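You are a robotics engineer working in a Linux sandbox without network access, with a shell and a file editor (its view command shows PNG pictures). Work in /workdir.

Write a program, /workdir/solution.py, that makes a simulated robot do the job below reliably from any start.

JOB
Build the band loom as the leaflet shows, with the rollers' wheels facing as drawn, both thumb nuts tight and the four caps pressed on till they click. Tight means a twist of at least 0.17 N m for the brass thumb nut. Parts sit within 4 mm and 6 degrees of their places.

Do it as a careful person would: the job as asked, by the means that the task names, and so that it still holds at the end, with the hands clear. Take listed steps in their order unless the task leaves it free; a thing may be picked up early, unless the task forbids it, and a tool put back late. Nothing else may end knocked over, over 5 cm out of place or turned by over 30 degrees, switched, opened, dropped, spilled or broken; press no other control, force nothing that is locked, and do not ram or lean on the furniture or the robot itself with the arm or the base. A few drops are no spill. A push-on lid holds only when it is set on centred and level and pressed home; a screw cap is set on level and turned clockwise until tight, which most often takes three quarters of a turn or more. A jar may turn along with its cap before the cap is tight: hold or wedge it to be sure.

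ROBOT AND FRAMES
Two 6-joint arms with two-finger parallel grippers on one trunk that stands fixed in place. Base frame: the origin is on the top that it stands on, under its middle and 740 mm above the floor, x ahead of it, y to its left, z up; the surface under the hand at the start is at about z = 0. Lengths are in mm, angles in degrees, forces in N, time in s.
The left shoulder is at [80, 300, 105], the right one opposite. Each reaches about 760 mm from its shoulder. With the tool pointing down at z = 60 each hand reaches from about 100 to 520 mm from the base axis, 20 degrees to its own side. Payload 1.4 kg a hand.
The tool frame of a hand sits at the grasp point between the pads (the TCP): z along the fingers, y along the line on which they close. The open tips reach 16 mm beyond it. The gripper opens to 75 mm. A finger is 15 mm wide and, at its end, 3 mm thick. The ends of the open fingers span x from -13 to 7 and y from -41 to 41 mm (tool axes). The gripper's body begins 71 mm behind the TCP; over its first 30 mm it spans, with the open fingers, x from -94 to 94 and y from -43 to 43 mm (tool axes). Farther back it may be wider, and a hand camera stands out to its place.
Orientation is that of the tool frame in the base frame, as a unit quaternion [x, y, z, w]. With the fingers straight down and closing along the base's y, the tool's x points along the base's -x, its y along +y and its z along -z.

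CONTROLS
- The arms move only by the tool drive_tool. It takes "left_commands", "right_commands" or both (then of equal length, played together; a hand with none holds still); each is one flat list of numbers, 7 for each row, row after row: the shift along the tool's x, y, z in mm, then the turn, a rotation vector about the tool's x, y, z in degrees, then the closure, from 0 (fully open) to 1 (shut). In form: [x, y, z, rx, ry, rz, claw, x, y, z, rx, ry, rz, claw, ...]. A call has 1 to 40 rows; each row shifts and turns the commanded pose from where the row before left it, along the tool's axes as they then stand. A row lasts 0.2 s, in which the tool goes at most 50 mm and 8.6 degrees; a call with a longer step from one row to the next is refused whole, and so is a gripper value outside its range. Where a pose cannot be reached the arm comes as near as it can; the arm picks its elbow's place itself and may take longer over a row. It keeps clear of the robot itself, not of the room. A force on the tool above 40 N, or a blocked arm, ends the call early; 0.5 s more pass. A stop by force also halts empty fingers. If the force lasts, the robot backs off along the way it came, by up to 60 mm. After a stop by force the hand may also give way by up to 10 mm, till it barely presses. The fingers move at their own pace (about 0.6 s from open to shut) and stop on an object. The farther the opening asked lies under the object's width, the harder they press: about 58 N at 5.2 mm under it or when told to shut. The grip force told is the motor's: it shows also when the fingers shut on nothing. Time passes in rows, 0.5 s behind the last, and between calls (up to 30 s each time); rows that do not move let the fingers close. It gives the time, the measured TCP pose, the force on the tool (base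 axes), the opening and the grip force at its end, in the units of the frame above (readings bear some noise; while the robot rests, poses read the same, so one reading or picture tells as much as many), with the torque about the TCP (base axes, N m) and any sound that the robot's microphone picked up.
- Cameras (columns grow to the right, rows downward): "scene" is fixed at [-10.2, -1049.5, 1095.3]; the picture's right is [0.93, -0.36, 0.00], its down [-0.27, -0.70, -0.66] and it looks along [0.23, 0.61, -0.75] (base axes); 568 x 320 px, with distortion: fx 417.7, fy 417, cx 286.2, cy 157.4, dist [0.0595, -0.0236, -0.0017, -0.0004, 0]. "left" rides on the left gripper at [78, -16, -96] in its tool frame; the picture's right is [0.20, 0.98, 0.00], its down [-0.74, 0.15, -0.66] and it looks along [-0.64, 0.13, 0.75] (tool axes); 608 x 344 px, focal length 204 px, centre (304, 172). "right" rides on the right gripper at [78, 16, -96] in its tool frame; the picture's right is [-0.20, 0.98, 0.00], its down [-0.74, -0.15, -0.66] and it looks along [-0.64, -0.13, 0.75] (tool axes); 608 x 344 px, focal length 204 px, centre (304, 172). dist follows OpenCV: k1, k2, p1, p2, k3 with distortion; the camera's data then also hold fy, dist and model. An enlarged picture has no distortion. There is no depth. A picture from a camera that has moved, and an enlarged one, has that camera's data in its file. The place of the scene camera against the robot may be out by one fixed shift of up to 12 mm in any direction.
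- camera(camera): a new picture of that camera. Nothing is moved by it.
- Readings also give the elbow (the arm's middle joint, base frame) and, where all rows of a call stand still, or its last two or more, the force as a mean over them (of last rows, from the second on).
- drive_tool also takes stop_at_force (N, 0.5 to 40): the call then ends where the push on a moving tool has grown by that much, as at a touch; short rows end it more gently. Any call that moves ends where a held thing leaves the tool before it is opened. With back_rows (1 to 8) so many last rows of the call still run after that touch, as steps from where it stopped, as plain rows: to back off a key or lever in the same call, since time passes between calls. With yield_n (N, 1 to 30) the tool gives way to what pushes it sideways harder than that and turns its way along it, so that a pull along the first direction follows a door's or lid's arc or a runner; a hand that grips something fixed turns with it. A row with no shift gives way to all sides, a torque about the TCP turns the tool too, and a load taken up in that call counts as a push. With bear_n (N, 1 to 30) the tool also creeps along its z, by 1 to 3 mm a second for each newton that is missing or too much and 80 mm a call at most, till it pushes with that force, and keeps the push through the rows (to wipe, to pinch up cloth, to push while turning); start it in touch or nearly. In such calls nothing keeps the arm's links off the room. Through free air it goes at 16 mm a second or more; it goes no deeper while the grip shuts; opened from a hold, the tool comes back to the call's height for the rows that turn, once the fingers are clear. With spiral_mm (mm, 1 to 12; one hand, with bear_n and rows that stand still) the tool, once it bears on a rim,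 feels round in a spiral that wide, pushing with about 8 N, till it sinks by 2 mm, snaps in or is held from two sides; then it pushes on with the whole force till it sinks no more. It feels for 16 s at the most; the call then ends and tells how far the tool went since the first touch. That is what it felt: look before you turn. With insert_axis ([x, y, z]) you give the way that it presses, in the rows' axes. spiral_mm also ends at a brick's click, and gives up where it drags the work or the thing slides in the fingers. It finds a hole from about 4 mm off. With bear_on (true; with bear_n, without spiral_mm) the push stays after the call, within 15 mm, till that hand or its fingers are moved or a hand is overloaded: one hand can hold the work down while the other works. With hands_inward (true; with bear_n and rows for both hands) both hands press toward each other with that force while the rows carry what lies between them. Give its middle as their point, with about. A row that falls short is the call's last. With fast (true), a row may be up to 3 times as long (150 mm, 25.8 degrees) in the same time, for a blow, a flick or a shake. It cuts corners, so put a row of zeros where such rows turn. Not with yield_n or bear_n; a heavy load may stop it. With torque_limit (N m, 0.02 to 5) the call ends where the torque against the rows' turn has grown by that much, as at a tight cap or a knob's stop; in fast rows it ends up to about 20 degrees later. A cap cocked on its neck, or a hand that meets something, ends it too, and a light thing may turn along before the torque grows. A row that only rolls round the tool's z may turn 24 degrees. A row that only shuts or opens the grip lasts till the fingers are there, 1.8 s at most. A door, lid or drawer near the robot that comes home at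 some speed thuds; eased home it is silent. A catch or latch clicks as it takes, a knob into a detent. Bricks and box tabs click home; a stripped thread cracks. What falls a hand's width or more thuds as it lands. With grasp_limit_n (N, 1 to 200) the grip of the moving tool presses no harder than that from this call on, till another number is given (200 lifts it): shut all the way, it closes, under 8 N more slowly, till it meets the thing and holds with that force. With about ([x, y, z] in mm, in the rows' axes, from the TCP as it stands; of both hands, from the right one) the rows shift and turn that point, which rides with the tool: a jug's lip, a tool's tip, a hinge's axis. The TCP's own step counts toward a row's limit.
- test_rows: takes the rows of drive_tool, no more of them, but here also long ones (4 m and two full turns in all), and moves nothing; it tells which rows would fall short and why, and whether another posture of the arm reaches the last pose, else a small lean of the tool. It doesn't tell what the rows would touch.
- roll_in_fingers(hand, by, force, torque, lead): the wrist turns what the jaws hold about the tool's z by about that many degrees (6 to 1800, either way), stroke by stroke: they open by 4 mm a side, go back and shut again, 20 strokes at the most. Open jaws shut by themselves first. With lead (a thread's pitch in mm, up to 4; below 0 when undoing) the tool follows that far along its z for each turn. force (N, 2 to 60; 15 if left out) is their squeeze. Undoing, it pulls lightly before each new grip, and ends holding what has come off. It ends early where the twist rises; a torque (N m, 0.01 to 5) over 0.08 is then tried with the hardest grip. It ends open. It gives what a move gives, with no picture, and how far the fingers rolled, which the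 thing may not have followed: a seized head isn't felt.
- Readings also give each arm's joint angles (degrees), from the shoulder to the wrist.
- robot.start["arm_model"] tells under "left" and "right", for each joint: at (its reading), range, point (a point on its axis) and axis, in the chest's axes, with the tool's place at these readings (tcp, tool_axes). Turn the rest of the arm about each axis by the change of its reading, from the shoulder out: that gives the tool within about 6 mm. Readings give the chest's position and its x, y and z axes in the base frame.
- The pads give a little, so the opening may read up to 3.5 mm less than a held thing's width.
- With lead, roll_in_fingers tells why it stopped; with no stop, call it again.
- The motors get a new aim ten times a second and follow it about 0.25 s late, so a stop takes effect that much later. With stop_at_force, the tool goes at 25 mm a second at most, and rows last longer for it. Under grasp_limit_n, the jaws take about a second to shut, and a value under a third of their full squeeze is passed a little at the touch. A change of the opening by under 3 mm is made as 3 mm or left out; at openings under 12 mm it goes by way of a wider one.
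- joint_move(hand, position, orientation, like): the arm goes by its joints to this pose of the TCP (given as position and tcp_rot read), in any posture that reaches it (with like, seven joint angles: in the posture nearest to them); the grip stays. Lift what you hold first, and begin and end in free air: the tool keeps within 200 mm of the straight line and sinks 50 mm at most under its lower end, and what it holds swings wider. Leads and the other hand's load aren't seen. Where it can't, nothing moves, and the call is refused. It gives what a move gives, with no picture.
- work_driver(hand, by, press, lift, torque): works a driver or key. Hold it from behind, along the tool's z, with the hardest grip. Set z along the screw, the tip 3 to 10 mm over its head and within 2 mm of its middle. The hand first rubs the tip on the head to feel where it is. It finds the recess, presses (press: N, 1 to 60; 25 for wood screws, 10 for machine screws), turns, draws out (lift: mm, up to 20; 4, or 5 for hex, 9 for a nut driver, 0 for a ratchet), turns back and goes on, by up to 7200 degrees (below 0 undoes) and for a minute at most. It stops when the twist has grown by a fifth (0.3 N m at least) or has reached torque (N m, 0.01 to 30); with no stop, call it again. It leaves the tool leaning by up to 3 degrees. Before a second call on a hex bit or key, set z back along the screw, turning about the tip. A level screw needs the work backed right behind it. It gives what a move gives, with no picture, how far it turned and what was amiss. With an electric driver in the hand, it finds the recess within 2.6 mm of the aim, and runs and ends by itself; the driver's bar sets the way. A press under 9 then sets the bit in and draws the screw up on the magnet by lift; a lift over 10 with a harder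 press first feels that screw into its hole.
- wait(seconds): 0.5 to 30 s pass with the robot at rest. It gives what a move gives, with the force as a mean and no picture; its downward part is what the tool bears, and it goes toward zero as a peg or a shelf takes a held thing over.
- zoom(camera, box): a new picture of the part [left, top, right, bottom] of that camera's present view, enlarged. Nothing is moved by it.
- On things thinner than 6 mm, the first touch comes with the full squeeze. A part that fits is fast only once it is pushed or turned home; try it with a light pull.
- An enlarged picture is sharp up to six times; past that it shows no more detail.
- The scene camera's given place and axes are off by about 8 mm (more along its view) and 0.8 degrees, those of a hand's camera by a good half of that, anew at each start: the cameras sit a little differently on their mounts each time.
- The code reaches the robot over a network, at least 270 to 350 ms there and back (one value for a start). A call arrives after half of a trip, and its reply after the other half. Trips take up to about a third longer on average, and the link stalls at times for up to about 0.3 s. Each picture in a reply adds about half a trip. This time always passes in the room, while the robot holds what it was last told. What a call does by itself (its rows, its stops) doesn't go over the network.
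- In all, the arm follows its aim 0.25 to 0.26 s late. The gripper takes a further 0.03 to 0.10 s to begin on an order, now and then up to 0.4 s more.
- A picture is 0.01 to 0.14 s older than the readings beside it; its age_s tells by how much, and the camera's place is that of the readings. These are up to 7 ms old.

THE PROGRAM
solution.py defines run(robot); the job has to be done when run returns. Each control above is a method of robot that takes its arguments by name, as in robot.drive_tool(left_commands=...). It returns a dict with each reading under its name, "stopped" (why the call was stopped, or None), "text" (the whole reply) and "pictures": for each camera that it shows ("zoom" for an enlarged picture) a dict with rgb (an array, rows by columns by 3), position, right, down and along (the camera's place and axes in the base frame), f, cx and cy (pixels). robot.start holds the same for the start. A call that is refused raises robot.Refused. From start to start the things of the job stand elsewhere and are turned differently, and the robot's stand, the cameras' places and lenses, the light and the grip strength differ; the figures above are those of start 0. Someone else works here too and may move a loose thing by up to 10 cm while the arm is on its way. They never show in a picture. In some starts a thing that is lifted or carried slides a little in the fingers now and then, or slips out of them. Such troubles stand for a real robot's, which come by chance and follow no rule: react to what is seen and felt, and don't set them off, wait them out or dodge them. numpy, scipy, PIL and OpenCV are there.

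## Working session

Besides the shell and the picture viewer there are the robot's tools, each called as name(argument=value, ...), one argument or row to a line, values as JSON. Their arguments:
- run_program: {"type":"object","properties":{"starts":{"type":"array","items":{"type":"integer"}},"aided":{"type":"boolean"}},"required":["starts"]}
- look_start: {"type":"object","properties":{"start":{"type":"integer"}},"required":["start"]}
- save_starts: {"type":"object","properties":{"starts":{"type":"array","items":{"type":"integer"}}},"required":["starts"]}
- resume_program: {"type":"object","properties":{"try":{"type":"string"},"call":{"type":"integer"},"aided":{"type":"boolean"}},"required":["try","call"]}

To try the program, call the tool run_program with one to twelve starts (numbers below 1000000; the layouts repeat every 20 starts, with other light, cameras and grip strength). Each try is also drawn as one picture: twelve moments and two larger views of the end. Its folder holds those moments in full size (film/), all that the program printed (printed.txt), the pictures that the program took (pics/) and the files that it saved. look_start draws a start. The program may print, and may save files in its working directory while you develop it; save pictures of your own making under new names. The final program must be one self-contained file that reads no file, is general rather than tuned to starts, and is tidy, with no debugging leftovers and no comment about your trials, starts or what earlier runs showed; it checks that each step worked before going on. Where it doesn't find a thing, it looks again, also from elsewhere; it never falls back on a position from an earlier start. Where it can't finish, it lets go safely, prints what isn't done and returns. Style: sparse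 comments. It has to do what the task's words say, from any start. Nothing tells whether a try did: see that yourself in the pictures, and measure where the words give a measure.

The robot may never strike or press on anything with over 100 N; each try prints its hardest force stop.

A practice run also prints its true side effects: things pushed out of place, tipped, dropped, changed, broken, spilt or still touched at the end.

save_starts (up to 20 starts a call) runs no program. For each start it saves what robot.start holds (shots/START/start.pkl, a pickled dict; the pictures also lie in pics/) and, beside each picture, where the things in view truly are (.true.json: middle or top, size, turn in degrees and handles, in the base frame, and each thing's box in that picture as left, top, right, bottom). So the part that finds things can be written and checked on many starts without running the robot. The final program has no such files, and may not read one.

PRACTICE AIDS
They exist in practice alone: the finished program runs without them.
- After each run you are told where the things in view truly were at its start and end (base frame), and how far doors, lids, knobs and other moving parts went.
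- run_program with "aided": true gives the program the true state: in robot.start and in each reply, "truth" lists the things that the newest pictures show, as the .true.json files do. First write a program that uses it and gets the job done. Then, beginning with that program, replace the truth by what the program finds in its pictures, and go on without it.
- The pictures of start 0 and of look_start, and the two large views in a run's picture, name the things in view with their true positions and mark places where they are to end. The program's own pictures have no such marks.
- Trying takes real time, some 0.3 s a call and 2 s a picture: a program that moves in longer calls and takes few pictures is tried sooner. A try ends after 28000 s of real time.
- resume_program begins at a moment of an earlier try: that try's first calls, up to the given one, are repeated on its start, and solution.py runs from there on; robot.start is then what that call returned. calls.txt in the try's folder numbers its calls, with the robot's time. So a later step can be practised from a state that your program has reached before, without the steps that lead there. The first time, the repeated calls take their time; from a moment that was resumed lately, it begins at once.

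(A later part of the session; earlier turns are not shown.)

run_program(
  starts=[2,3,6,12,18,9,0,1,5,7],
)

```text
start 2: the program ran to its end; ended at 192 s after 88 calls; force stops 0; side effects: none; picture: runs/029_start2/film.png
truly, at the start (base frame, mm): notched loom post middle [269.0, 171.0, 54.0], turned -94.0 degrees; notched loom post middle [334.0, 166.0, 54.0], turned -94.0 degrees; notched loom post middle [263.0, 89.0, 54.0], turned -94.0 degrees; notched loom post middle [328.0, 84.0, 54.0], turned -94.0 degrees; green cloth roller middle [326.0, -438.0, 30.0], turned -90.0 degrees; red warp roller middle [326.0, -510.0, 30.0], turned -90.0 degrees; white warp comb middle [437.0, 69.0, 47.0], turned -94.0 degrees; orange card pack middle [433.0, 153.0, 37.0], turned -94.0 degrees; brown clamp bar middle [600.0, -568.0, 6.0], turned 112.0 degrees; black post cap middle [469.0, -248.0, 10.0], turned 132.0 degrees; black post cap middle [492.0, -338.0, 10.0], turned 32.0 degrees; black post cap middle [451.0, -158.0, 10.0], turned -84.0 degrees; black post cap middle [497.0, -77.0, 10.0], turned 4.0 degrees; brass thumb nut middle [241.0, -610.0, 7.0], turned 29.0 degrees; brass thumb nut middle [199.0, -522.0, 7.0], turned 27.0 degrees; wooden top ring middle [442.0, 330.0, 22.0], turned -90.0 degrees
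truly, at the end (base frame, mm): notched loom post middle [269.0, 171.0, 54.0], turned -94.0 degrees; notched loom post middle [334.0, 166.0, 54.0], turned -94.0 degrees; notched loom post middle [263.0, 89.0, 54.0], turned -94.0 degrees; notched loom post middle [328.0, 84.0, 54.0], turned -94.0 degrees; green cloth roller middle [326.0, -438.0, 30.0], turned -90.0 degrees; red warp roller middle [326.0, -510.0, 30.0], turned -90.0 degrees; white warp comb middle [437.0, 69.0, 47.0], turned -94.0 degrees; orange card pack middle [433.0, 153.0, 37.0], turned -94.0 degrees; brown clamp bar middle [600.0, -568.0, 6.0], turned 112.0 degrees; black post cap middle [469.0, -248.0, 10.0], turned 132.0 degrees; black post cap middle [492.0, -338.0, 10.0], turned 32.0 degrees; black post cap middle [451.0, -158.0, 10.0], turned -84.0 degrees; black post cap middle [497.0, -77.0, 10.0], turned 4.0 degrees; brass thumb nut middle [241.0, -610.0, 7.0], turned 29.0 degrees; brass thumb nut middle [199.0, -522.0, 7.0], turned 27.0 degrees; brass dome nut middle [274.0, 385.0, 17.0], turned 90.0 degrees
78 no bar is within reach
80 no bar is within reach
82 no bar is within reach
84 no bar is within reach
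86 no bar is within reach
88 no bar is within reach
Stopped: no bar is within reach
Not done: bar, nut, nut, post, post, post, post, green roller, red roller, cap, cap, cap, cap, comb, card pack

start 3: the program crashed; ended at 210 s after 98 calls; force stops 0; side effects: none; picture: runs/029_start3/film.png
truly, at the start (base frame, mm): notched loom post middle [240.0, 164.0, 54.0], turned -91.0 degrees; notched loom post middle [305.0, 163.0, 54.0], turned -91.0 degrees; notched loom post middle [238.0, 82.0, 54.0], turned -91.0 degrees; notched loom post middle [303.0, 81.0, 54.0], turned -91.0 degrees; green cloth roller middle [326.0, -438.0, 30.0], turned -90.0 degrees; red warp roller middle [326.0, -510.0, 30.0], turned -90.0 degrees; white warp comb middle [413.0, 71.0, 47.0], turned -91.0 degrees; orange card pack middle [405.0, 155.0, 37.0], turned -91.0 degrees; brown clamp bar middle [198.0, -355.0, 6.0], turned -45.0 degrees; black post cap middle [439.0, -13.0, 10.0], turned 0.0 degrees; black post cap middle [430.0, -336.0, 10.0], turned 45.0 degrees; black post cap middle [489.0, -175.0, 10.0], turned 23.0 degrees; black post cap middle [466.0, -275.0, 10.0], turned -61.0 degrees; brass thumb nut middle [345.0, -386.0, 9.0], turned -11.0 degrees; brass thumb nut middle [378.0, -612.0, 7.0], turned -71.0 degrees; wooden top ring middle [442.0, 330.0, 22.0], turned -90.0 degrees
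truly, at the end (base frame, mm): notched loom post middle [240.0, 164.0, 54.0], turned -91.0 degrees; notched loom post middle [305.0, 163.0, 54.0], turned -91.0 degrees; notched loom post middle [238.0, 82.0, 54.0], turned -91.0 degrees; notched loom post middle [303.0, 81.0, 54.0], turned -91.0 degrees; green cloth roller middle [326.0, -438.0, 30.0], turned -90.0 degrees; red warp roller middle [326.0, -510.0, 30.0], turned -90.0 degrees; white warp comb middle [413.0, 71.0, 47.0], turned -91.0 degrees; orange card pack middle [405.0, 155.0, 37.0], turned -91.0 degrees; brown clamp bar middle [174.0, -267.0, 6.0], turned -36.0 degrees; black post cap middle [439.0, -13.0, 10.0], turned 0.0 degrees; black post cap middle [430.0, -336.0, 10.0], turned 45.0 degrees; black post cap middle [489.0, -175.0, 10.0], turned 23.0 degrees; black post cap middle [466.0, -275.0, 10.0], turned -61.0 degrees; brass thumb nut middle [345.0, -386.0, 9.0], turned -11.0 degrees; brass thumb nut middle [378.0, -612.0, 7.0], turned -71.0 degrees; blue parts board middle [382.0, -475.0, 16.0], turned -90.0 degrees
85 the bar is not where it was
88 -0.0013333333333331865 is not a number from 0 to 1
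90 -0.0013333333333331865 is not a number from 0 to 1
92 -0.0013333333333331865 is not a number from 0 to 1
94 -0.0013333333333331865 is not a number from 0 to 1
96 -0.0013333333333331865 is not a number from 0 to 1
Stopped: -0.0013333333333331865 is not a number from 0 to 1
Traceback (most recent call last):
  File "solution.py", line 2, in run
    def run(robot): go(robot)
                    ~~^^^^^^^
  File "<string>", line 51, in go
  File "built", line 1956, in run
  File "built", line 1185, in park
  File "built", line 1181, in travel
  File "built", line 810, in follow
  File "built", line 770, in send
  File "built", line 750, in call
built.Refusal: -0.0013333333333331865 is not a number from 0 to 1

start 6: the program crashed; ended at 1259 s after 740 calls; force stops 0; side effects: none; picture: runs/029_start6/film.png
truly, at the start (base frame, mm): notched loom post middle [247.0, 245.0, 54.0], turned -94.0 degrees; notched loom post middle [312.0, 241.0, 54.0], turned -94.0 degrees; notched loom post middle [242.0, 163.0, 54.0], turned -94.0 degrees; notched loom post middle [307.0, 159.0, 54.0], turned -94.0 degrees; green cloth roller middle [245.0, -327.0, 30.0], turned -89.0 degrees; red warp roller middle [245.0, -399.0, 30.0], turned -89.0 degrees; white warp comb middle [416.0, 145.0, 47.0], turned -94.0 degrees; orange card pack middle [412.0, 229.0, 37.0], turned -94.0 degrees; brown clamp bar middle [467.0, -76.0, 6.0], turned -165.0 degrees; black post cap middle [428.0, 39.0, 10.0], turned -4.0 degrees; black post cap middle [128.0, -100.0, 10.0], turned 36.0 degrees; black post cap middle [444.0, -217.0, 10.0], turned 11.0 degrees; black post cap middle [503.0, -224.0, 10.0], turned 129.0 degrees; brass thumb nut middle [349.0, -532.0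, 7.0], turned 84.0 degrees; brass thumb nut middle [425.0, -483.0, 7.0], turned 88.0 degrees; green round bead middle [332.0, 375.0, 17.0], turned -90.0 degrees
truly, at the end (base frame, mm): notched loom post middle [375.0, 44.0, 55.0], turned -89.0 degrees; notched loom post middle [283.0, 43.0, 55.0], turned -89.0 degrees; notched loom post middle [378.0, -226.0, 55.0], turned -89.0 degrees; notched loom post middle [286.0, -227.0, 55.0], turned -89.0 degrees; green cloth roller middle [245.0, -327.0, 30.0], turned -89.0 degrees; red warp roller middle [245.0, -399.0, 30.0], turned -89.0 degrees; white warp comb middle [416.0, 145.0, 47.0], turned -94.0 degrees; orange card pack middle [412.0, 229.0, 37.0], turned -94.0 degrees; brown clamp bar middle [329.0, -26.0, 73.0], turned 91.0 degrees; black post cap middle [428.0, 39.0, 10.0], turned -4.0 degrees; black post cap middle [128.0, -100.0, 10.0], turned 36.0 degrees; black post cap middle [444.0, -217.0, 10.0], turned 11.0 degrees; black post cap middle [503.0, -224.0, 10.0], turned 129.0 degrees; brass thumb nut middle [296.0, -26.0, 85.0], turned -49.0 degrees; brass thumb nut middle [364.0, -25.0, 85.0], turned 138.0 degrees; blue parts board middle [301.0, -363.0, 16.0], turned -89.0 degrees
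truly, parts that move: teal kit box left lid wing turns from 90 (shut) to 0 (open) degrees: 0 at the start, 0 to 0 on the way, 0 at the end; teal kit box left back ear turns from 90 (shut) to 0 (open) degrees: 0 at the start, 0 to 0 on the way, 0 at the end
727 out of reach
730 -0.0013333333333331865 is not a number from 0 to 1
732 -0.0013333333333331865 is not a number from 0 to 1
734 -0.0013333333333331865 is not a number from 0 to 1
736 -0.0013333333333331865 is not a number from 0 to 1
738 -0.0013333333333331865 is not a number from 0 to 1
Stopped: -0.0013333333333331865 is not a number from 0 to 1
Traceback (most recent call last):
  File "solution.py", line 2, in run
    def run(robot): go(robot)
                    ~~^^^^^^^
  File "<string>", line 51, in go
  File "built", line 1956, in run
  File "built", line 1185, in park
  File "built", line 1181, in travel
  File "built", line 810, in follow
  File "built", line 770, in send
  File "built", line 750, in call
built.Refusal: -0.0013333333333331865 is not a number from 0 to 1

start 12: the program ran to its end; ended at 217 s after 97 calls; force stops 0; side effects: none; picture: runs/029_start12/film.png
truly, at the start (base frame, mm): notched loom post middle [239.0, 271.0, 54.0], turned -91.0 degrees; notched loom post middle [304.0, 271.0, 54.0], turned -91.0 degrees; notched loom post middle [238.0, 189.0, 54.0], turned -91.0 degrees; notched loom post middle [303.0, 189.0, 54.0], turned -91.0 degrees; green cloth roller middle [314.0, -339.0, 30.0], turned -87.0 degrees; red warp roller middle [318.0, -410.0, 30.0], turned -87.0 degrees; white warp comb middle [413.0, 180.0, 47.0], turned -91.0 degrees; orange card pack middle [404.0, 265.0, 37.0], turned -91.0 degrees; brown clamp bar middle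 [605.0, -482.0, 6.0], turned 150.0 degrees; black post cap middle [199.0, -157.0, 10.0], turned -65.0 degrees; black post cap middle [185.0, -87.0, 10.0], turned 118.0 degrees; black post cap middle [216.0, -22.0, 10.0], turned -128.0 degrees; black post cap middle [484.0, -111.0, 10.0], turned -100.0 degrees; brass thumb nut middle [440.0, -48.0, 7.0], turned 172.0 degrees; brass thumb nut middle [457.0, -518.0, 7.0], turned -96.0 degrees; blue parts rack middle [343.0, 229.0, 10.0], turned -91.0 degrees
truly, at the end (base frame, mm): notched loom post middle [239.0, 271.0, 54.0], turned -91.0 degrees; notched loom post middle [304.0, 271.0, 54.0], turned -91.0 degrees; notched loom post middle [238.0, 189.0, 54.0], turned -91.0 degrees; notched loom post middle [303.0, 189.0, 54.0], turned -91.0 degrees; green cloth roller middle [314.0, -339.0, 30.0], turned -87.0 degrees; red warp roller middle [318.0, -410.0, 30.0], turned -87.0 degrees; white warp comb middle [413.0, 180.0, 47.0], turned -91.0 degrees; orange card pack middle [404.0, 265.0, 37.0], turned -91.0 degrees; brown clamp bar middle [605.0, -482.0, 6.0], turned 150.0 degrees; black post cap middle [199.0, -157.0, 10.0], turned -65.0 degrees; black post cap middle [185.0, -87.0, 10.0], turned 118.0 degrees; black post cap middle [216.0, -22.0, 10.0], turned -128.0 degrees; black post cap middle [484.0, -111.0, 10.0], turned -100.0 degrees; brass thumb nut middle [440.0, -48.0, 7.0], turned 172.0 degrees; brass thumb nut middle [457.0, -518.0, 7.0], turned -96.0 degrees; brass dome nut middle [274.0, 485.0, 17.0], turned 90.0 degrees
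truly, parts that move: teal kit box left side turns from 90 (shut) to 0 (open) degrees: 0 at the start, 0 to 0 on the way, 0 at the end
87 no bar is within reach
89 no bar is within reach
91 no bar is within reach
93 no bar is within reach
95 no bar is within reach
97 no bar is within reach
Stopped: no bar is within reach
Not done: bar, nut, nut, post, post, post, post, green roller, red roller, cap, cap, cap, cap, comb, card pack

start 18: the program crashed; ended at 674 s after 397 calls; force stops 0; side effects: none; picture: runs/029_start18/film.png
truly, at the start (base frame, mm): notched loom post middle [256.0, 323.0, 54.0], turned -93.0 degrees; notched loom post middle [321.0, 320.0, 54.0], turned -93.0 degrees; notched loom post middle [252.0, 241.0, 54.0], turned -93.0 degrees; notched loom post middle [317.0, 238.0, 54.0], turned -93.0 degrees; green cloth roller middle [326.0, -288.0, 30.0], turned -90.0 degrees; red warp roller middle [326.0, -360.0, 30.0], turned -90.0 degrees; white warp comb middle [426.0, 226.0, 47.0], turned -93.0 degrees; orange card pack middle [420.0, 310.0, 37.0], turned -93.0 degrees; brown clamp bar middle [462.0, -289.0, 14.0], turned -90.0 degrees; black post cap middle [446.0, 3.0, 10.0], turned 12.0 degrees; black post cap middle [133.0, -98.0, 10.0], turned 117.0 degrees; black post cap middle [462.0, -46.0, 10.0], turned 36.0 degrees; black post cap middle [506.0, -111.0, 10.0], turned -161.0 degrees; brass thumb nut middle [202.0, -311.0, 7.0], turned -108.0 degrees; brass thumb nut middle [481.0, -191.0, 7.0], turned -145.0 degrees; blue parts board middle [382.0, -325.0, 16.0], turned -90.0 degrees
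truly, at the end (base frame, mm): notched loom post middle [256.0, 323.0, 54.0], turned -93.0 degrees; notched loom post middle [321.0, 320.0, 54.0], turned -93.0 degrees; notched loom post middle [252.0, 241.0, 54.0], turned -93.0 degrees; notched loom post middle [317.0, 238.0, 54.0], turned -93.0 degrees; green cloth roller middle [326.0, -288.0, 30.0], turned -90.0 degrees; red warp roller middle [326.0, -360.0, 30.0], turned -90.0 degrees; white warp comb middle [426.0, 226.0, 47.0], turned -93.0 degrees; orange card pack middle [420.0, 310.0, 37.0], turned -93.0 degrees; brown clamp bar middle [333.0, 27.0, 73.0], turned -90.0 degrees; black post cap middle [446.0, 3.0, 10.0], turned 12.0 degrees; black post cap middle [133.0, -98.0, 10.0], turned 117.0 degrees; black post cap middle [462.0, -46.0, 10.0], turned 36.0 degrees; black post cap middle [506.0, -111.0, 10.0], turned -161.0 degrees; brass thumb nut middle [202.0, -311.0, 7.0], turned -108.0 degrees; brass thumb nut middle [367.0, 27.0, 85.0], turned -176.0 degrees; blue parts board middle [382.0, -325.0, 16.0], turned -90.0 degrees
truly, parts that move: teal kit box left front ear turns from 90 (shut) to 0 (open) degrees: -0 at the start, -0 to -0 on the way, -0 at the end; teal kit box left side turns from 90 (shut) to 0 (open) degrees: 0 at the start, 0 to 0 on the way, 0 at the end
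384 out of reach
387 -0.0013333333333331865 is not a number from 0 to 1
389 -0.0013333333333331865 is not a number from 0 to 1
391 -0.0013333333333331865 is not a number from 0 to 1
393 -0.0013333333333331865 is not a number from 0 to 1
395 -0.0013333333333331865 is not a number from 0 to 1
Stopped: -0.0013333333333331865 is not a number from 0 to 1
Traceback (most recent call last):
  File "solution.py", line 2, in run
    def run(robot): go(robot)
                    ~~^^^^^^^
  File "<string>", line 51, in go
  File "built", line 1956, in run
  File "built", line 1185, in park
  File "built", line 1181, in travel
  File "built", line 810, in follow
  File "built", line 770, in send
  File "built", line 750, in call
built.Refusal: -0.0013333333333331865 is not a number from 0 to 1

start 9: the program ran to its end; ended at 1643 s after 1020 calls; force stops 0; side effects: none; picture: runs/029_start9/film.png
truly, at the start (base frame, mm): notched loom post middle [262.0, 266.0, 54.0], turned -92.0 degrees; notched loom post middle [327.0, 264.0, 54.0], turned -92.0 degrees; notched loom post middle [259.0, 184.0, 54.0], turned -92.0 degrees; green cloth roller middle [316.0, -336.0, 30.0], turned -89.0 degrees; red warp roller middle [317.0, -408.0, 30.0], turned -89.0 degrees; white warp comb middle [433.0, 171.0, 47.0], turned -92.0 degrees; orange card pack middle [427.0, 255.0, 37.0], turned -92.0 degrees; brown clamp bar middle [324.0, -510.0, 6.0], turned 129.0 degrees; black post cap middle [182.0, -102.0, 10.0], turned 143.0 degrees; black post cap middle [221.0, -36.0, 10.0], turned -115.0 degrees; black post cap middle [508.0, -82.0, 10.0], turned -157.0 degrees; black post cap middle [479.0, -220.0, 10.0], turned 112.0 degrees; brass thumb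 nut middle [467.0, -134.0, 7.0], turned -159.0 degrees; brass thumb nut middle [478.0, -510.0, 7.0], turned 5.0 degrees; blue parts rack middle [365.0, 221.0, 10.0], turned -92.0 degrees; blue parts board middle [373.0, -371.0, 16.0], turned -89.0 degrees
truly, at the end (base frame, mm): notched loom post middle [379.0, 47.0, 55.0], turned -90.0 degrees; notched loom post middle [287.0, 47.0, 55.0], turned -90.0 degrees; notched loom post middle [286.0, -223.0, 55.0], turned -90.0 degrees; green cloth roller middle [328.0, 47.0, 67.0], turned -90.0 degrees; red warp roller middle [328.0, -223.0, 67.0], turned -90.0 degrees; white warp comb middle [332.0, -162.0, 48.0], turned -90.0 degrees; orange card pack middle [333.0, -96.0, 38.0], turned -90.0 degrees; brown clamp bar middle [332.0, -22.0, 73.0], turned 90.0 degrees; black post cap middle [378.0, -223.0, 102.0], turned 89.0 degrees; black post cap middle [287.0, 47.0, 102.0], turned -90.0 degrees; black post cap middle [286.0, -223.0, 102.0], turned 90.0 degrees; brass thumb nut middle [366.0, -22.0, 85.0], turned -83.0 degrees; brass thumb nut middle [298.0, -22.0, 85.0], turned 83.0 degrees; green round bead middle [332.0, 375.0, 17.0], turned -90.0 degrees; grey parts board middle [382.0, 430.0, 9.0], turned -90.0 degrees; blue parts board middle [373.0, -371.0, 16.0], turned -89.0 degrees
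truly, parts that move: teal kit box left side turns from 90 (shut) to 0 (open) degrees: 0 at the start, 0 to 0 on the way, 0 at the end; teal kit box left back ear turns from 90 (shut) to 0 (open) degrees: 0 at the start, 0 to 0 on the way, 0 at the end; teal kit box left lid wing turns from 90 (shut) to 0 (open) degrees: 0 at the start, 0 to 0 on the way, 0 at the end
The loom is built.

start 0: the program ran to its end; ended at 1704 s after 1074 calls; force stops 0; side effects: none; picture: runs/029_start0/film.png
truly, at the start (base frame, mm): notched loom post middle [272.0, 159.0, 54.0], turned -94.0 degrees; notched loom post middle [337.0, 155.0, 54.0], turned -94.0 degrees; notched loom post middle [267.0, 77.0, 54.0], turned -94.0 degrees; notched loom post middle [332.0, 73.0, 54.0], turned -94.0 degrees; green cloth roller middle [326.0, -438.0, 30.0], turned -90.0 degrees; red warp roller middle [326.0, -510.0, 30.0], turned -90.0 degrees; white warp comb middle [441.0, 59.0, 47.0], turned -94.0 degrees; orange card pack middle [436.0, 144.0, 37.0], turned -94.0 degrees; brown clamp bar middle [267.0, -613.0, 6.0], turned 95.0 degrees; black post cap middle [457.0, -64.0, 10.0], turned 93.0 degrees; black post cap middle [202.0, -182.0, 10.0], turned -66.0 degrees; black post cap middle [468.0, -285.0, 10.0], turned 172.0 degrees; black post cap middle [451.0, -616.0, 10.0], turned -23.0 degrees; brass thumb nut middle [484.0, -528.0, 15.0], turned 149.0 degrees; brass thumb nut middle [551.0, -555.0, 7.0], turned -97.0 degrees; wooden top ring middle [442.0, 330.0, 22.0], turned -90.0 degrees
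truly, at the end (base frame, mm): notched loom post middle [377.0, -54.0, 55.0], turned -90.0 degrees; notched loom post middle [285.0, -54.0, 55.0], turned -90.0 degrees; notched loom post middle [377.0, -324.0, 55.0], turned -90.0 degrees; notched loom post middle [286.0, -325.0, 55.0], turned -90.0 degrees; green cloth roller middle [326.0, -54.0, 67.0], turned -90.0 degrees; red warp roller middle [327.0, -325.0, 67.0], turned -89.0 degrees; white warp comb middle [440.0, 60.0, 47.0], turned -93.0 degrees; orange card pack middle [435.0, 144.0, 37.0], turned -94.0 degrees; brown clamp bar middle [330.0, -124.0, 73.0], turned 90.0 degrees; black post cap middle [377.0, -54.0, 102.0], turned 90.0 degrees; black post cap middle [377.0, -324.0, 102.0], turned 90.0 degrees; black post cap middle [429.0, -664.0, 10.0], turned -37.0 degrees; brass thumb nut middle [365.0, -123.0, 85.0], turned -99.0 degrees; brass thumb nut middle [297.0, -123.0, 85.0], turned -1.0 degrees; brass dome nut middle [274.0, 385.0, 17.0], turned 90.0 degrees; candle stand base middle [357.0, 530.0, 62.0], turned -90.0 degrees
truly, parts that move: teal kit box left side turns from 90 (shut) to 0 (open) degrees: 0 at the start, 0 to 0 on the way, 0 at the end; teal kit box left lid wing turns from 90 (shut) to 0 (open) degrees: 0 at the start, 0 to 0 on the way, 0 at the end
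869 stopped in row 4 (right hand): the held thing left the tool; the commanded pose is now the measured one
1051 the cap is not where it was
1064 no cap is within reach
1066 no cap is within reach
1068 no cap is within reach
1070 no cap is within reach
1072 no cap is within reach
Stopped: no cap is within reach
Not done: cap, comb, card pack

start 1: the program ran to its end; ended at 1037 s after 533 calls; force stops 4, the hardest at 41 N; side effects: none; picture: runs/029_start1/film.png
truly, at the start (base frame, mm): notched loom post middle [258.0, 213.0, 54.0], turned -98.0 degrees; notched loom post middle [323.0, 204.0, 54.0], turned -98.0 degrees; notched loom post middle [247.0, 132.0, 54.0], turned -98.0 degrees; notched loom post middle [312.0, 123.0, 54.0], turned -98.0 degrees; green cloth roller middle [326.0, -388.0, 30.0], turned -90.0 degrees; red warp roller middle [326.0, -460.0, 30.0], turned -90.0 degrees; white warp comb middle [420.0, 101.0, 47.0], turned -98.0 degrees; orange card pack middle [421.0, 186.0, 37.0], turned -98.0 degrees; brown clamp bar middle [222.0, -564.0, 6.0], turned -53.0 degrees; black post cap middle [462.0, -101.0, 10.0], turned 37.0 degrees; black post cap middle [184.0, -111.0, 10.0], turned 61.0 degrees; black post cap middle [164.0, -163.0, 10.0], turned -162.0 degrees; black post cap middle [501.0, -155.0, 10.0], turned -128.0 degrees; brass thumb nut middle [490.0, -292.0, 7.0], turned 27.0 degrees; brass thumb nut middle [454.0, -545.0, 7.0], turned -32.0 degrees; green round bead middle [332.0, 325.0, 17.0], turned -90.0 degrees
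truly, at the end (base frame, mm): notched loom post middle [151.0, -1.0, 46.0], turned -179.0 degrees; notched loom post middle [322.0, 204.0, 54.0], turned -98.0 degrees; notched loom post middle [247.0, 132.0, 54.0], turned -98.0 degrees; notched loom post middle [312.0, 124.0, 54.0], turned -98.0 degrees; green cloth roller middle [326.0, -388.0, 30.0], turned -90.0 degrees; red warp roller middle [326.0, -460.0, 30.0], turned -90.0 degrees; white warp comb middle [420.0, 101.0, 47.0], turned -98.0 degrees; orange card pack middle [421.0, 186.0, 37.0], turned -98.0 degrees; brown clamp bar middle [332.0, -71.0, 73.0], turned -91.0 degrees; black post cap middle [462.0, -101.0, 10.0], turned 37.0 degrees; black post cap middle [184.0, -111.0, 10.0], turned 61.0 degrees; black post cap middle [164.0, -163.0, 10.0], turned -162.0 degrees; black post cap middle [501.0, -155.0, 10.0], turned -128.0 degrees; brass thumb nut middle [366.0, -71.0, 85.0], turned -152.0 degrees; brass thumb nut middle [298.0, -70.0, 85.0], turned -132.0 degrees; brass dome nut middle [274.0, 435.0, 17.0], turned 90.0 degrees
truly, parts that move: teal kit box left side turns from 90 (shut) to 0 (open) degrees: 0 at the start, 0 to 0 on the way, 0 at the end
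489 stopped in row 14 (left hand): the force on the tool passed its limit at 40 N (the readings are from after the stop); the commanded pose is now the measured one
498 stopped in row 10 (left hand): the force on the tool passed its limit at 40 N (the readings are from after the stop); the commanded pose is now the measured one
507 stopped in row 10 (left hand): the force on the tool passed its limit at 41 N (the readings are from after the stop); the commanded pose is now the measured one
516 stopped in row 10 (left hand): the force on the tool passed its limit at 40 N (the readings are from after the stop); the commanded pose is now the measured one
527 out of reach
530 out of reach
Stopped: out of reach
Not done: post, post, post, post, green roller, red roller, cap, cap, cap, cap, comb, card pack

start 5: the program ran to its end; ended at 1525 s after 984 calls; force stops 0; side effects: none; picture: runs/029_start5/film.png
truly, at the start (base frame, mm): notched loom post middle [256.0, 329.0, 54.0], turned -87.0 degrees; notched loom post middle [321.0, 332.0, 54.0], turned -87.0 degrees; notched loom post middle [261.0, 247.0, 54.0], turned -87.0 degrees; notched loom post middle [326.0, 250.0, 54.0], turned -87.0 degrees; green cloth roller middle [312.0, -271.0, 30.0], turned -106.0 degrees; red warp roller middle [293.0, -340.0, 30.0], turned -106.0 degrees; white warp comb middle [436.0, 249.0, 47.0], turned -87.0 degrees; orange card pack middle [421.0, 333.0, 37.0], turned -87.0 degrees; brown clamp bar middle [443.0, -309.0, 14.0], turned -106.0 degrees; black post cap middle [209.0, 53.0, 10.0], turned 22.0 degrees; black post cap middle [488.0, 108.0, 10.0], turned 171.0 degrees; black post cap middle [459.0, 22.0, 10.0], turned 19.0 degrees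; black post cap middle [563.0, -376.0, 10.0], turned -140.0 degrees; brass thumb nut middle [507.0, -57.0, 7.0], turned -53.0 degrees; brass thumb nut middle [439.0, -55.0, 7.0], turned 97.0 degrees; blue parts rack middle [364.0, 293.0, 10.0], turned -87.0 degrees
truly, at the end (base frame, mm): notched loom post middle [286.0, 147.0, 55.0], turned -90.0 degrees; notched loom post middle [285.0, -123.0, 55.0], turned -90.0 degrees; notched loom post middle [377.0, -123.0, 55.0], turned -90.0 degrees; green cloth roller middle [327.0, 147.0, 67.0], turned -91.0 degrees; red warp roller middle [327.0, -123.0, 67.0], turned -90.0 degrees; white warp comb middle [332.0, -62.0, 48.0], turned -90.0 degrees; orange card pack middle [332.0, 4.0, 38.0], turned -90.0 degrees; brown clamp bar middle [332.0, 77.0, 73.0], turned -90.0 degrees; black post cap middle [377.0, -123.0, 102.0], turned 89.0 degrees; black post cap middle [285.0, -123.0, 102.0], turned -90.0 degrees; brass thumb nut middle [298.0, 78.0, 85.0], turned 60.0 degrees; brass thumb nut middle [366.0, 78.0, 85.0], turned -154.0 degrees; green round bead middle [332.0, 475.0, 17.0], turned -90.0 degrees; teal kit box left side middle [251.0, -557.0, 2.0], turned to 0.0 degrees (shut 90.0, open 0.0); teal kit box left front ear middle [163.0, -557.0, 2.0], turned to -0.0 degrees (shut 90.0, open 0.0); teal kit box left back ear middle [336.0, -557.0, 2.0], turned to 0.0 degrees (shut 90.0, open 0.0)
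truly, parts that move: teal kit box left side turns from 90 (shut) to 0 (open) degrees: 0 at the start, 0 to 0 on the way, 0 at the end; teal kit box left back ear turns from 90 (shut) to 0 (open) degrees: 0 at the start, 0 to 0 on the way, 0 at the end; teal kit box left lid wing turns from 90 (shut) to 0 (open) degrees: 0 at the start, 0 to 0 on the way, 0 at the end; teal kit box left front ear turns from 90 (shut) to 0 (open) degrees: -0 at the start, -0 to -0 on the way, -0 at the end
The loom is built.

start 7: the program ran to its end; ended at 283 s after 156 calls; force stops 0; side effects: none; picture: runs/029_start7/film.png
truly, at the start (base frame, mm): notched loom post middle [189.0, 196.0, 54.0], turned -90.0 degrees; notched loom post middle [254.0, 195.0, 54.0], turned -90.0 degrees; notched loom post middle [189.0, 114.0, 54.0], turned -90.0 degrees; notched loom post middle [254.0, 113.0, 54.0], turned -90.0 degrees; green cloth roller middle [276.0, -388.0, 30.0], turned -90.0 degrees; red warp roller middle [276.0, -460.0, 30.0], turned -90.0 degrees; white warp comb middle [364.0, 106.0, 47.0], turned -90.0 degrees; orange card pack middle [354.0, 190.0, 37.0], turned -90.0 degrees; brown clamp bar middle [411.0, -439.0, 14.0], turned 127.0 degrees; black post cap middle [409.0, -142.0, 10.0], turned 144.0 degrees; black post cap middle [174.0, -91.0, 10.0], turned 75.0 degrees; black post cap middle [435.0, -303.0, 10.0], turned 65.0 degrees; black post cap middle [417.0, -245.0, 10.0], turned -95.0 degrees; brass thumb nut middle [412.0, -543.0, 7.0], turned 161.0 degrees; brass thumb nut middle [150.0, -285.0, 7.0], turned -66.0 degrees; wooden top ring middle [392.0, 380.0, 22.0], turned -90.0 degrees
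truly, at the end (base frame, mm): notched loom post middle [189.0, 196.0, 54.0], turned -90.0 degrees; notched loom post middle [254.0, 195.0, 54.0], turned -90.0 degrees; notched loom post middle [189.0, 114.0, 54.0], turned -90.0 degrees; notched loom post middle [254.0, 113.0, 54.0], turned -90.0 degrees; green cloth roller middle [276.0, -388.0, 30.0], turned -90.0 degrees; red warp roller middle [276.0, -460.0, 30.0], turned -90.0 degrees; white warp comb middle [364.0, 106.0, 47.0], turned -90.0 degrees; orange card pack middle [354.0, 190.0, 37.0], turned -90.0 degrees; brown clamp bar middle [282.0, -74.0, 73.0], turned 90.0 degrees; black post cap middle [409.0, -142.0, 10.0], turned 144.0 degrees; black post cap middle [174.0, -91.0, 10.0], turned 75.0 degrees; black post cap middle [435.0, -303.0, 10.0], turned 65.0 degrees; black post cap middle [417.0, -245.0, 10.0], turned -95.0 degrees; brass thumb nut middle [412.0, -543.0, 7.0], turned 161.0 degrees; brass thumb nut middle [150.0, -285.0, 7.0], turned -66.0 degrees; brass dome nut middle [224.0, 435.0, 17.0], turned 90.0 degrees
123 stopped in row 13 (right hand): the arm was blocked (arm near the robot's body); the commanded pose is now the measured one
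129 out of reach
135 out of reach
141 out of reach
148 out of reach
154 out of reach
Stopped: out of reach
Not done: nut, nut, post, post, post, post, green roller, red roller, cap, cap, cap, cap, comb, card pack
```

```bash
cd /workdir && cat tools/l.sh; echo ---- 1; tools/l.sh 029_start1 455 535 "xxxx" | cut -c1-200; echo; sed -n '486,492p' runs/029_start1/calls.txt | cut -c1-250
```

```text
#!/bin/bash
# l.sh RUN FROM TO [exclude-regex]
awk -v a=$2 -v b=$3 '$1>=a && $1<=b' /workdir/runs/$1/log.txt | grep -v -E "^[0-9]+ (${4:-xxx})" | tr -s ' '
---- 1
455 twist 100 [ 0.2 -0.12 0.08] 0.37 [-5.5 -4.2 7.1]
456 twist 110 [ 0.19 -0.3 0.12] 0.45 [-6.2 -4.3 7.4]
457 twist 120 [ 0.26 -0.01 0.09] 0.34 [-1.3 -0.2 7.8]
458 twist 130 [-0.22 0.18 0.1 ] 0.52 [ 3.4 4.8 12.8]
459 twist 140 [ 0.2 -0.24 0.09] 0.67 [-1.6 1.7 10.3]
460 twist 150 [-0.11 0.1 0.13] 0.67 [ 2.9 4.2 13.5]
461 twist 160 [ 0.04 -0.18 0.11] 0.7 [ 3.2 3.6 12.4]
462 twist 170 [-0.1 0.06 0.17] 1.14 [ 3.9 4. 14.2]
463 twist 180 [ 0.08 -0.23 0.19] 2.17 [ 0.8 0.5 11.5]
464 twist 190 [ 0.03 -0.19 0.36] 2.79 [ 1.5 2.9 12.4]
465 twist 200 [ 0.13 -0.07 0.57] 3.5 [ 3.4 0.9 12.7]
468 DONE nut
468 plan post [256. 212. 54.] ('left', 'final', 4.4, 8, 12)
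474 part post 0.97 105 1.0 [-0.15 0.24 -0.03 -0.36 0.1 -0.59]
478 part post 0.97 94 1.0 [-0.3 0.12 -0.04 -0.06 0.02 0.09]
484 shut 11.2 [ 0.19 -0.02 -0.33 -0.39 -0.07 0.09]
487 load [0.99, 0.99] 71 [-0.37 -0.13 0.57 0.06 0.3 0.14]
489 TROUBLE stopped in row 14 (left hand): the force on the tool passed its limit at 40 N (the readings are from after the stop); the commanded pose is now the measured one
496 load [0.4, 0.65] 46 [-11.25 -0.56 -0.94 0.16 11.7 -0.03]
497 steer 43.18 miss 23.88
498 TROUBLE stopped in row 10 (left hand): the force on the tool passed its limit at 40 N (the readings are from after the stop); the commanded pose is now the measured one
505 load [0.73, 0.82] 51 [ 1.55 -0.15 5.92 0.25 2.95 -0.14]
506 steer 39.73 miss 7.0
507 TROUBLE stopped in row 10 (left hand): the force on the tool passed its limit at 41 N (the readings are from after the stop); the commanded pose is now the measured one
514 load [0.76, 0.7] 50 [ 0.35 0.05 0.12 -0.68 1.41 0.2 ]
515 steer 37.94 miss 1.5
516 TROUBLE stopped in row 10 (left hand): the force on the tool passed its limit at 40 N (the readings are from after the stop); the commanded pose is now the measured one
523 load [0.71, 0.75] 51 [ 0.15 -0.11 0.01 -0.21 1.05 0.16]
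524 steer 37.65 miss 1.43
525 down 31.81
527 TROUBLE out of reach
530 TROUBLE out of reach

486 949.8 s zoom
487 950.4 s camera
488 951.8 s joint_move
489 955.8 s drive_tool
490 957.1 s drive_tool
491 959.0 s drive_tool
492 960.3 s drive_tool
```

```bash
cd /workdir && echo ---- 7; tools/l.sh 029_start7 110 160 "xxxx" | cut -c1-200; echo --- 6;  tools/l.sh 029_start6 710 740 "xxxx" | cut -c1-200; echo --- 18;  tools/l.sh 029_start18 370 390 "xxxx" | cut -c1-200
```

```text
---- 7
110 load [0.96, 0.96] 73 [ 0.05 -0.01 -0.06 -0.01 0.01 0.03]
110 sight right 0.93 405 [-0.23 0.6 1.02 -0.19 -0.14 0.03]
110 off [ 0.08 1.4 26.02 0.78 0.01 0.12]
110 steer 26.03 miss 1.45
111 sink 26.03 13.86 1.06 [2.9 2.2 1.3]
112 sink 13.86 9.09 0.52 [3.6 4.1 6.6]
113 sink 9.09 1.05 0.34 [0.4 0.8 1.6]
114 sink 1.05 0.01 0.36 [3.5 2.7 6.1]
116 load [0.98, 0.98] 50 [-0.02 0.03 -0.17 -0.03 0.27 -0.01]
116 sight right 0.97 431 [ 0.21 -0.22 0.36 -0.21 -0.11 -0.02]
116 off [ 0.04 -0.02 0.77 -0.15 -0.17 -0.06]
116 sunk 0.77 [-0.01 -0.01 0. ]
121 sight right 0.97 422 [ 0.08 -0.41 1.08 -0.2 -0.12 0.08]
121 fitted bar 1.0 68 [-66.01 0.22 70.71 0.07 1.04 180. ]
121 DONE bar
121 plan nut [ 146. -286. 4.] ('right', 'final', 5.0, 0, 25)
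123 TROUBLE stopped in row 13 (right hand): the arm was blocked (arm near the robot's body); the commanded pose is now the measured one
127 plan nut [ 146. -286. 4.] ('right', 'final', 5.0, 0, 25)
129 TROUBLE out of reach
133 plan nut [ 146. -286. 4.] ('right', 'final', 5.0, 0, 25)
135 TROUBLE out of reach
139 plan nut [ 146. -286. 4.] ('right', 'final', 5.0, 0, 25)
141 TROUBLE out of reach
146 plan nut [ 146. -286. 4.] ('right', 'final', 5.0, 0, 25)
148 TROUBLE out of reach
152 plan nut [ 146. -286. 4.] ('right', 'final', 5.0, 0, 25)
154 TROUBLE out of reach
--- 6
712 load [1.0, 1.0] 59 [-0.25 0.04 0.13 0.01 -0.36 0. ]
712 sight left 0.99 269 [ 0.39 0.2 -0.16 -0.17 -0.12 -0.06]
712 off [-0.66 -0.44 21.36 0.17 -0.43 -0.07]
712 steer 21.36 miss 0.24
713 sink 21.36 13.8 0.51 [-1.2 2.8 0.7]
714 sink 13.8 6.21 0.6 [-1.7 3.2 1.1]
715 sink 6.21 -0.54 0.8 [ 0.6 -0.7 2.9]
716 sink -0.54 -0.74 0.77 [ 3.4 -3.6 6.9]
718 load [1.0, 1.0] 22 [ 0.04 0. 0.01 -0.03 0.1 0.06]
718 sight left 0.98 271 [-0.33 0.02 -0.6 -0.15 -0.17 0.02]
718 off [ 0.48 -0.03 0.12 0.01 0.03 -0.11]
718 sunk 0.12 [-0.05 0.21 0. ]
723 sight left 0.97 413 [ 0.31 0.72 -0.45 -0.18 -0.26 -0.07]
723 fitted post 0.92 99 [134.86 -46.02 53.08 0.03 0.11 -0.43]
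723 DONE post
723 plan green roller [ 251. -329. 28.] ('right', 'final', 2.8, 24, 26)
727 TROUBLE out of reach
730 TROUBLE -0.0013333333333331865 is not a number from 0 to 1
732 TROUBLE -0.0013333333333331865 is not a number from 0 to 1
734 TROUBLE -0.0013333333333331865 is not a number from 0 to 1
736 TROUBLE -0.0013333333333331865 is not a number from 0 to 1
738 TROUBLE -0.0013333333333331865 is not a number from 0 to 1
--- 18
370 sight left 0.98 176 [ 0.01 -0.23 -0.66 0.14 0.31 -0.08]
370 fitted nut 0.99 70 [-64.87 33.24 83.15 0.59 0.54 -0. ]
375 twist 10 [ 0.06 -0.13 0.32] -0.95 [ 2.7 -3.5 13.6]
376 twist 20 [-0.23 -0.27 0.43] -2.11 [ 0.6 -2.5 13.8]
377 twist 30 [ 0.23 -0.12 0.55] -3.04 [ 2.3 -5. 13.8]
380 DONE nut
380 plan nut [ 214. -314. 7.] ('right', 'final', 2.2, 16, 25)
384 TROUBLE out of reach
387 TROUBLE -0.0013333333333331865 is not a number from 0 to 1
389 TROUBLE -0.0013333333333331865 is not a number from 0 to 1
```

```bash
cd /workdir && cat dev/replay.py; cat dev/t32.py; cat src/a_geom.py | sed -n 75,222p
```

```text
exec(open('/workdir/dev/rt.py').read())
sys.path.insert(0,'/workdir/tools'); from sheet import sheet
def log(*a,show=None): pass
built.log=log
def overlay(pic,shape,T,hidden=None,scale=1,im=None,col=(0,0,255)):
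    if im is None: im=cv2.resize(np.ascontiguousarray(pic.rgb[:,:,::-1]).astype(np.uint8),None,fx=scale,fy=scale,interpolation=cv2.INTER_CUBIC)
    e=shape.seen_from(inv(T)[:3,3]); P=apply(T,e[:,0]); ok=P[:,2]>10
    if hidden: ok&=~hidden(P)
    for u,v in (pic.project(P[ok])+0.5)*scale-0.5:
        if abs(u)<1e4 and abs(v)<1e4: cv2.circle(im,(int(round(u*16)),int(round(v*16))),14,col,-1,cv2.LINE_AA,4)
    return im
def state(path): return pickle.load(open('/workdir/runs/'+path+'.pkl','rb'))[1]
_L={}
def calls(run):
    if run not in _L: _L[run]={n:(name,kw,r) for n,name,kw,r in devlog.load('/workdir/runs/'+run)}
    return _L[run]
def view_at(run,w,n):
    """view whose wide picture is call n"""
    L=calls(run); h=w.hands[L[n][1]['camera']=='right']; k=n
    while h.name+'_opening' not in L[k][2]: k-=1
    h.read(L[k][2]); h.way=np.zeros(6)
    data=[L[n-1][2]['pictures']['zoom']] if L[n-1][0]=='zoom' else []
    data.append(list(L[n][2]['pictures'].values())[0])
    return View(h,[Picture(d) for d in data])
"""kinematic dry run of the whole job on recorded layouts: t32.py scenes... (N = cached scene, run/cN = checkpoint); SEED env perturbs the arms"""
exec(open('/workdir/dev/replay.py').read())
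class FakeRobot:
    def __init__(s,st): s.start=pickle.load(open(f'/workdir/shots/{st}/start.pkl','rb'))
def scene(a):
    if '/' in a: return state(a)
    w=Builder(FakeRobot(int(a))); c=pickle.load(open(f'/workdir/view/scene{a}.pkl','rb')); K={k.name:k for k in STOCK}
    w.calibration=Calibration([h.arm for h in w.hands],BASES[int(a)]); w.rack,w.board=c['rack'],c['board']; w.parts=[Part(K[n],T) for n,T in c['parts']]; w.fence()
    for h in w.hands: h.q=np.array([-45,-18,98,72,90,0.])
    return w
BASES=pickle.load(open('/workdir/view/bases.pkl','rb'))
def travel(self,hand,q,opening=None):
    points=gripper_points(round(max(hand.opening,opening or 0)))
    if hand.load: points=np.r_[points,apply(hand.in_tool,hand.load.kind.shape.corners())]
    try: p=self.obstacles(hand).route(hand,hand.q,q,points); self.s+='~'*(len(p)==5)
    except Trouble: self.s+='[NOWAY]'
    hand.q=q
Builder.travel=travel
def dry(w,tag):
    t0=time.time(); o=[]
    for step in leaflet():
        w.s=step.kind.name[:3]+':'; done=False
        for _ in range(4):
            for part in sorted([p for p in w.parts if p.kind is step.kind and p.goal is None],key=lambda p:(p is not step.part,apply(inv(w.base),p.pose[:3,3])[0])):
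                pl=Planner(w,part,step); grip,T,final=pl.choose(pl.grips(part.pose))
                if grip: break
            else:
                w.s+='NONE'+str([tuple(p.pose[:2,3].round().astype(int).tolist()) for p in w.parts if p.kind is step.kind and p.goal is None]); break
            hand=grip.hand; step.part=part; w.s+='%s%d%s'%(hand.name[0].upper(),round(180-tilt_of(grip.pose)),'w' if grip.width!=HOLDS[step.kind][0][2] else '')
            try:
                w.park(w.hands[hand is w.left]); w.travel(hand,hand.angles(backed(part.pose@grip.pose,grip.stand_off)),75)
                hand.q=hand.angles(shifted(part.pose@grip.pose,40*Z)); hand.load,hand.in_tool,hand.opening=part,inv(grip.pose),grip.width
                w.travel(hand,hand.angles(shifted(T@grip.pose,(step.entry+25 if final else 30)*Z)))
                hand.q=hand.angles(backed(T@grip.pose,grip.stand_off))
            except Trouble as e: w.s+='[%s]'%e
            hand.load,hand.opening,part.pose=None,grip.opening,T
            if final: break
            w.s+='>'
        if step.kind is NUT: g,span,_=pl.turning_grip(w.hands); w.s+='(%s%d)'%(g.hand.name[0],span)
        part.goal=step.goal; o.append(w.s)
    print(tag,'%.0fs'%(time.time()-t0),' '.join(o),flush=True)
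if __name__=='__main__':
  for a in sys.argv[1:]:
    w=scene(a)
    if os.environ.get('SEED'):
        r=np.random.default_rng([int(os.environ['SEED']),sum(map(ord,a))])
        for h in w.hands: h.arm.set(r.normal(size=30)*0.8)
    dry(w,a)
def yaw_of(T):
    return np.degrees(np.arctan2(T[1, 0], T[0, 0]))


def tilt_of(T):
    return np.degrees(np.arccos(np.clip(T[2, 2], -1, 1)))


def gap(A, B):
    return norm(A[:3, 3] - B[:3, 3]), norm(rotvec(A[:3, :3].T @ B[:3, :3]))


def blend(A, B, t):
    R = A[:3, :3] @ rot(rotvec(A[:3, :3].T @ B[:3, :3]), t)
    return pose(A[:3, 3] + t * (B[:3, 3] - A[:3, 3]), R)


class Chain:
    """Kinematics of one arm, with the link sizes taken from robot.start["arm_model"]."""

    def __init__(self, model, chest):
        T, points, axes = np.eye(4), [], []
        for i, zero in ((0, 0), (1, 0), (3, 90), (4, 90), (5, 90), (6, 0)):
            axis, point = T[:3, :3] @ model["axis"][i], apply(T, model["point"][i])
            points.append(point + chest)
            axes.append(axis)
            R = rot(axis, zero - model["at"][i])
            T = pose(point - R @ point, R) @ T
        self.sign = np.sign(axes[0][2])
        self.foot = points[0] * (1, 1, 0)
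        wrist = np.array([points[5][0], points[0][1], points[4][2]])
        joints = [self.foot, points[1], points[2], points[3], wrist, apply(T, model["tcp"]) + chest]
        self.links = np.diff(joints, axis=0) * (1, 0, 1)
        self.range = np.delete(np.array(model["range"], float), 2, axis=0)

    def frames(self, q):
        s = self.sign
        turns = [rot(Z, s * q[0]), rot(Y, q[1]), rot(Y, q[2] - 90), rot(Y, q[3] - 90),
                 rot(X, s * (90 - q[4])) @ rot(Z, -s * q[5])]
        R, points = np.eye(3), [self.foot]
        for turn, link in zip(turns, self.links):
            R = R @ turn
            points.append(points[-1] + R @ link)
        return np.array(points), pose(points[-1], R @ DOWN)

    def fk(self, q):
        return self.frames(q)[1]

    def jacobian(self, q):
        """Twist of the tool, in its own frame, for one degree of each joint."""
        back = inv(self.fk(q))
        return np.array([untwist(back @ self.fk(q + 0.01 * e)) for e in np.eye(6)]).T / 0.01

    def ik(self, T):
        s, (shoulder, upper, fore, drop, tool) = self.sign, self.links
        R = T[:3, :3] @ DOWN
        wrist = T[:3, 3] - R @ tool - self.foot
        yaw = np.degrees(np.arctan2(wrist[1], wrist[0]))
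        R = rot(Z, -yaw) @ R
        pitch = np.degrees(np.arctan2(R[0, 2], R[2, 2]))
        side = np.degrees(np.arcsin(np.clip(-R[1, 2], -1, 1)))
        roll = np.degrees(np.arctan2(R[1, 0], R[1, 1]))
        r, _, h = rot(Z, -yaw) @ wrist - rot(Y, pitch) @ drop - shoulder
        a, b, c = norm(upper), norm(fore), np.hypot(r, h)
        if not abs(a - b) + 1 < c < a + b - 0.01:
            return None
        lean = np.degrees(np.arctan2(r, h) - np.arccos((a * a + c * c - b * b) / (2 * a * c)))
        bend = np.degrees(np.arccos((c * c - a * a - b * b) / (2 * a * b)) + np.arctan2(fore[2], fore[0]))
        return np.array([s * yaw, lean, bend, pitch + 180 - lean - bend, 90 - s * side, -s * roll])

    def margin(self, q):
        """Degrees left to the nearest joint stop; the stretched elbow counts as one."""
        if q is None:
            return -90.0
        return min((q - self.range[:, 0]).min(), (self.range[:, 1] - q).min(), (q[2] - 25) / 2)


class Kinematics:
    """Where a tool truly is at given joint readings: the chain, corrected by fitted errors.

    The errors are the foot's place, the joints' zeros, their play, their sag and the tool's seat."""
    USUAL = np.array([(0, 0, -8, 0, 0, 0), (0, -0.6, -0.3, 0, 0, 0), (-0.15, 0, -0.015, -0.01, -0.045, -0.035),
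                      (0, 0.3, 0.4, 0.15, 0, 0), (0, 0, -2.5, 0, 0, 0)]).ravel()
    SPREAD = np.array([(15, 12, 6, 0.8, 0.8, 1), (2, 1, 1, 4, 3.5, 2), (0.03, 0.02, 0.02, 0.02, 0.03, 0.03),
                       (0.01, 0.4, 0.4, 0.3, 0.01, 0.01), (0.7, 0.7, 1.5, 0.2, 0.2, 0.2)]).ravel()

    def __init__(self, chain):
        self.chain = chain
        self.set(np.zeros(30))

    def set(self, x):
        self.x = x
        foot, self.zero, self.play, self.sag, seat = (self.USUAL + x * self.SPREAD).reshape(5, 6)
        self.foot, self.seat = pose(self.chain.foot) @ twist(foot) @ pose(-self.chain.foot), twist(seat)

    def levers(self, q):
        r = norm((self.chain.frames(q)[0] - self.chain.foot)[:, :2])
        return np.array([0, r[4] - r[1], r[4] - r[2], (r[4] + r[5]) / 2 - r[3], 0, 0]) / 300

    def true_angles(self, q, way):
        return q + self.zero + self.play * way + self.sag * self.levers(q)

    def tool(self, q, way=0):
        return self.foot @ self.chain.fk(self.true_angles(q, way)) @ self.seat

    def angles(self, T, way=0):
        q = self.chain.ik(inv(self.foot) @ T @ inv(self.seat))
        return None if q is None else 2 * (q - self.zero) - self.true_angles(q - self.zero, way) + self.zero

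    def slopes(self, q, way):
        """Twist of the tool, in its own frame, for one unit of each error."""
        J = self.chain.jacobian(self.true_angles(q, way))
        foot = adjoint(inv(self.tool(q, way)) @ pose(self.chain.foot))
        return np.c_[foot, J, J * way, J * self.levers(q), np.eye(6)] * self.SPREAD


class Calibration:
    """Fits both arms' errors and the place of the loom's base to all views of that base."""
    FLOOR = np.diag([0.3, 0.3, 0.3, 0.08, 0.08, 0.08]) ** 2

    def __init__(self, arms, base):
        self.arms, self.base, self.views, self.cov = arms, base, [], np.eye(63)

    def slopes(self, arm, q, way, in_tool):
        J = np.zeros((6, 63))
        k = 30 * self.arms.index(arm)
        J[:, k:k + 30] = adjoint(inv(in_tool)) @ arm.slopes(q, way)
        J[(0, 1, 5), (60, 61, 62)] = (-30, -30, -5)
        return J

    def doubt(self, arm, q, way):
        """Covariance of the base's place as the tool would see it now."""
        J = self.slopes(arm, q, way, inv(arm.tool(q, way)) @ self.base)
        return J @ self.cov @ J.T + self.FLOOR

    def add(self, arm, q, way, in_tool, cov):
        self.views.append((arm, q, way, in_tool, np.linalg.inv(np.linalg.cholesky(0.5 * cov + self.FLOOR))))
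        for _ in range(3):
            H, g = np.eye(63), np.r_[self.arms[0].x, self.arms[1].x, 0, 0, 0]
            for arm, q, way, in_tool, W in self.views:
                J = W @ self.slopes(arm, q, way, in_tool)
                r = W @ untwist(inv(self.base) @ arm.tool(q, way) @ in_tool)
                H, g = H + J.T @ J, g + J.T @ r
            self.cov = np.linalg.inv(H)
            step = -self.cov @ g
            for k, arm in enumerate(self.arms):
                arm.set(arm.x + step[30 * k:30 * k + 30])
            self.base = self.base @ flat(30 * step[60], 30 * step[61], 0, 5 * step[62])
```

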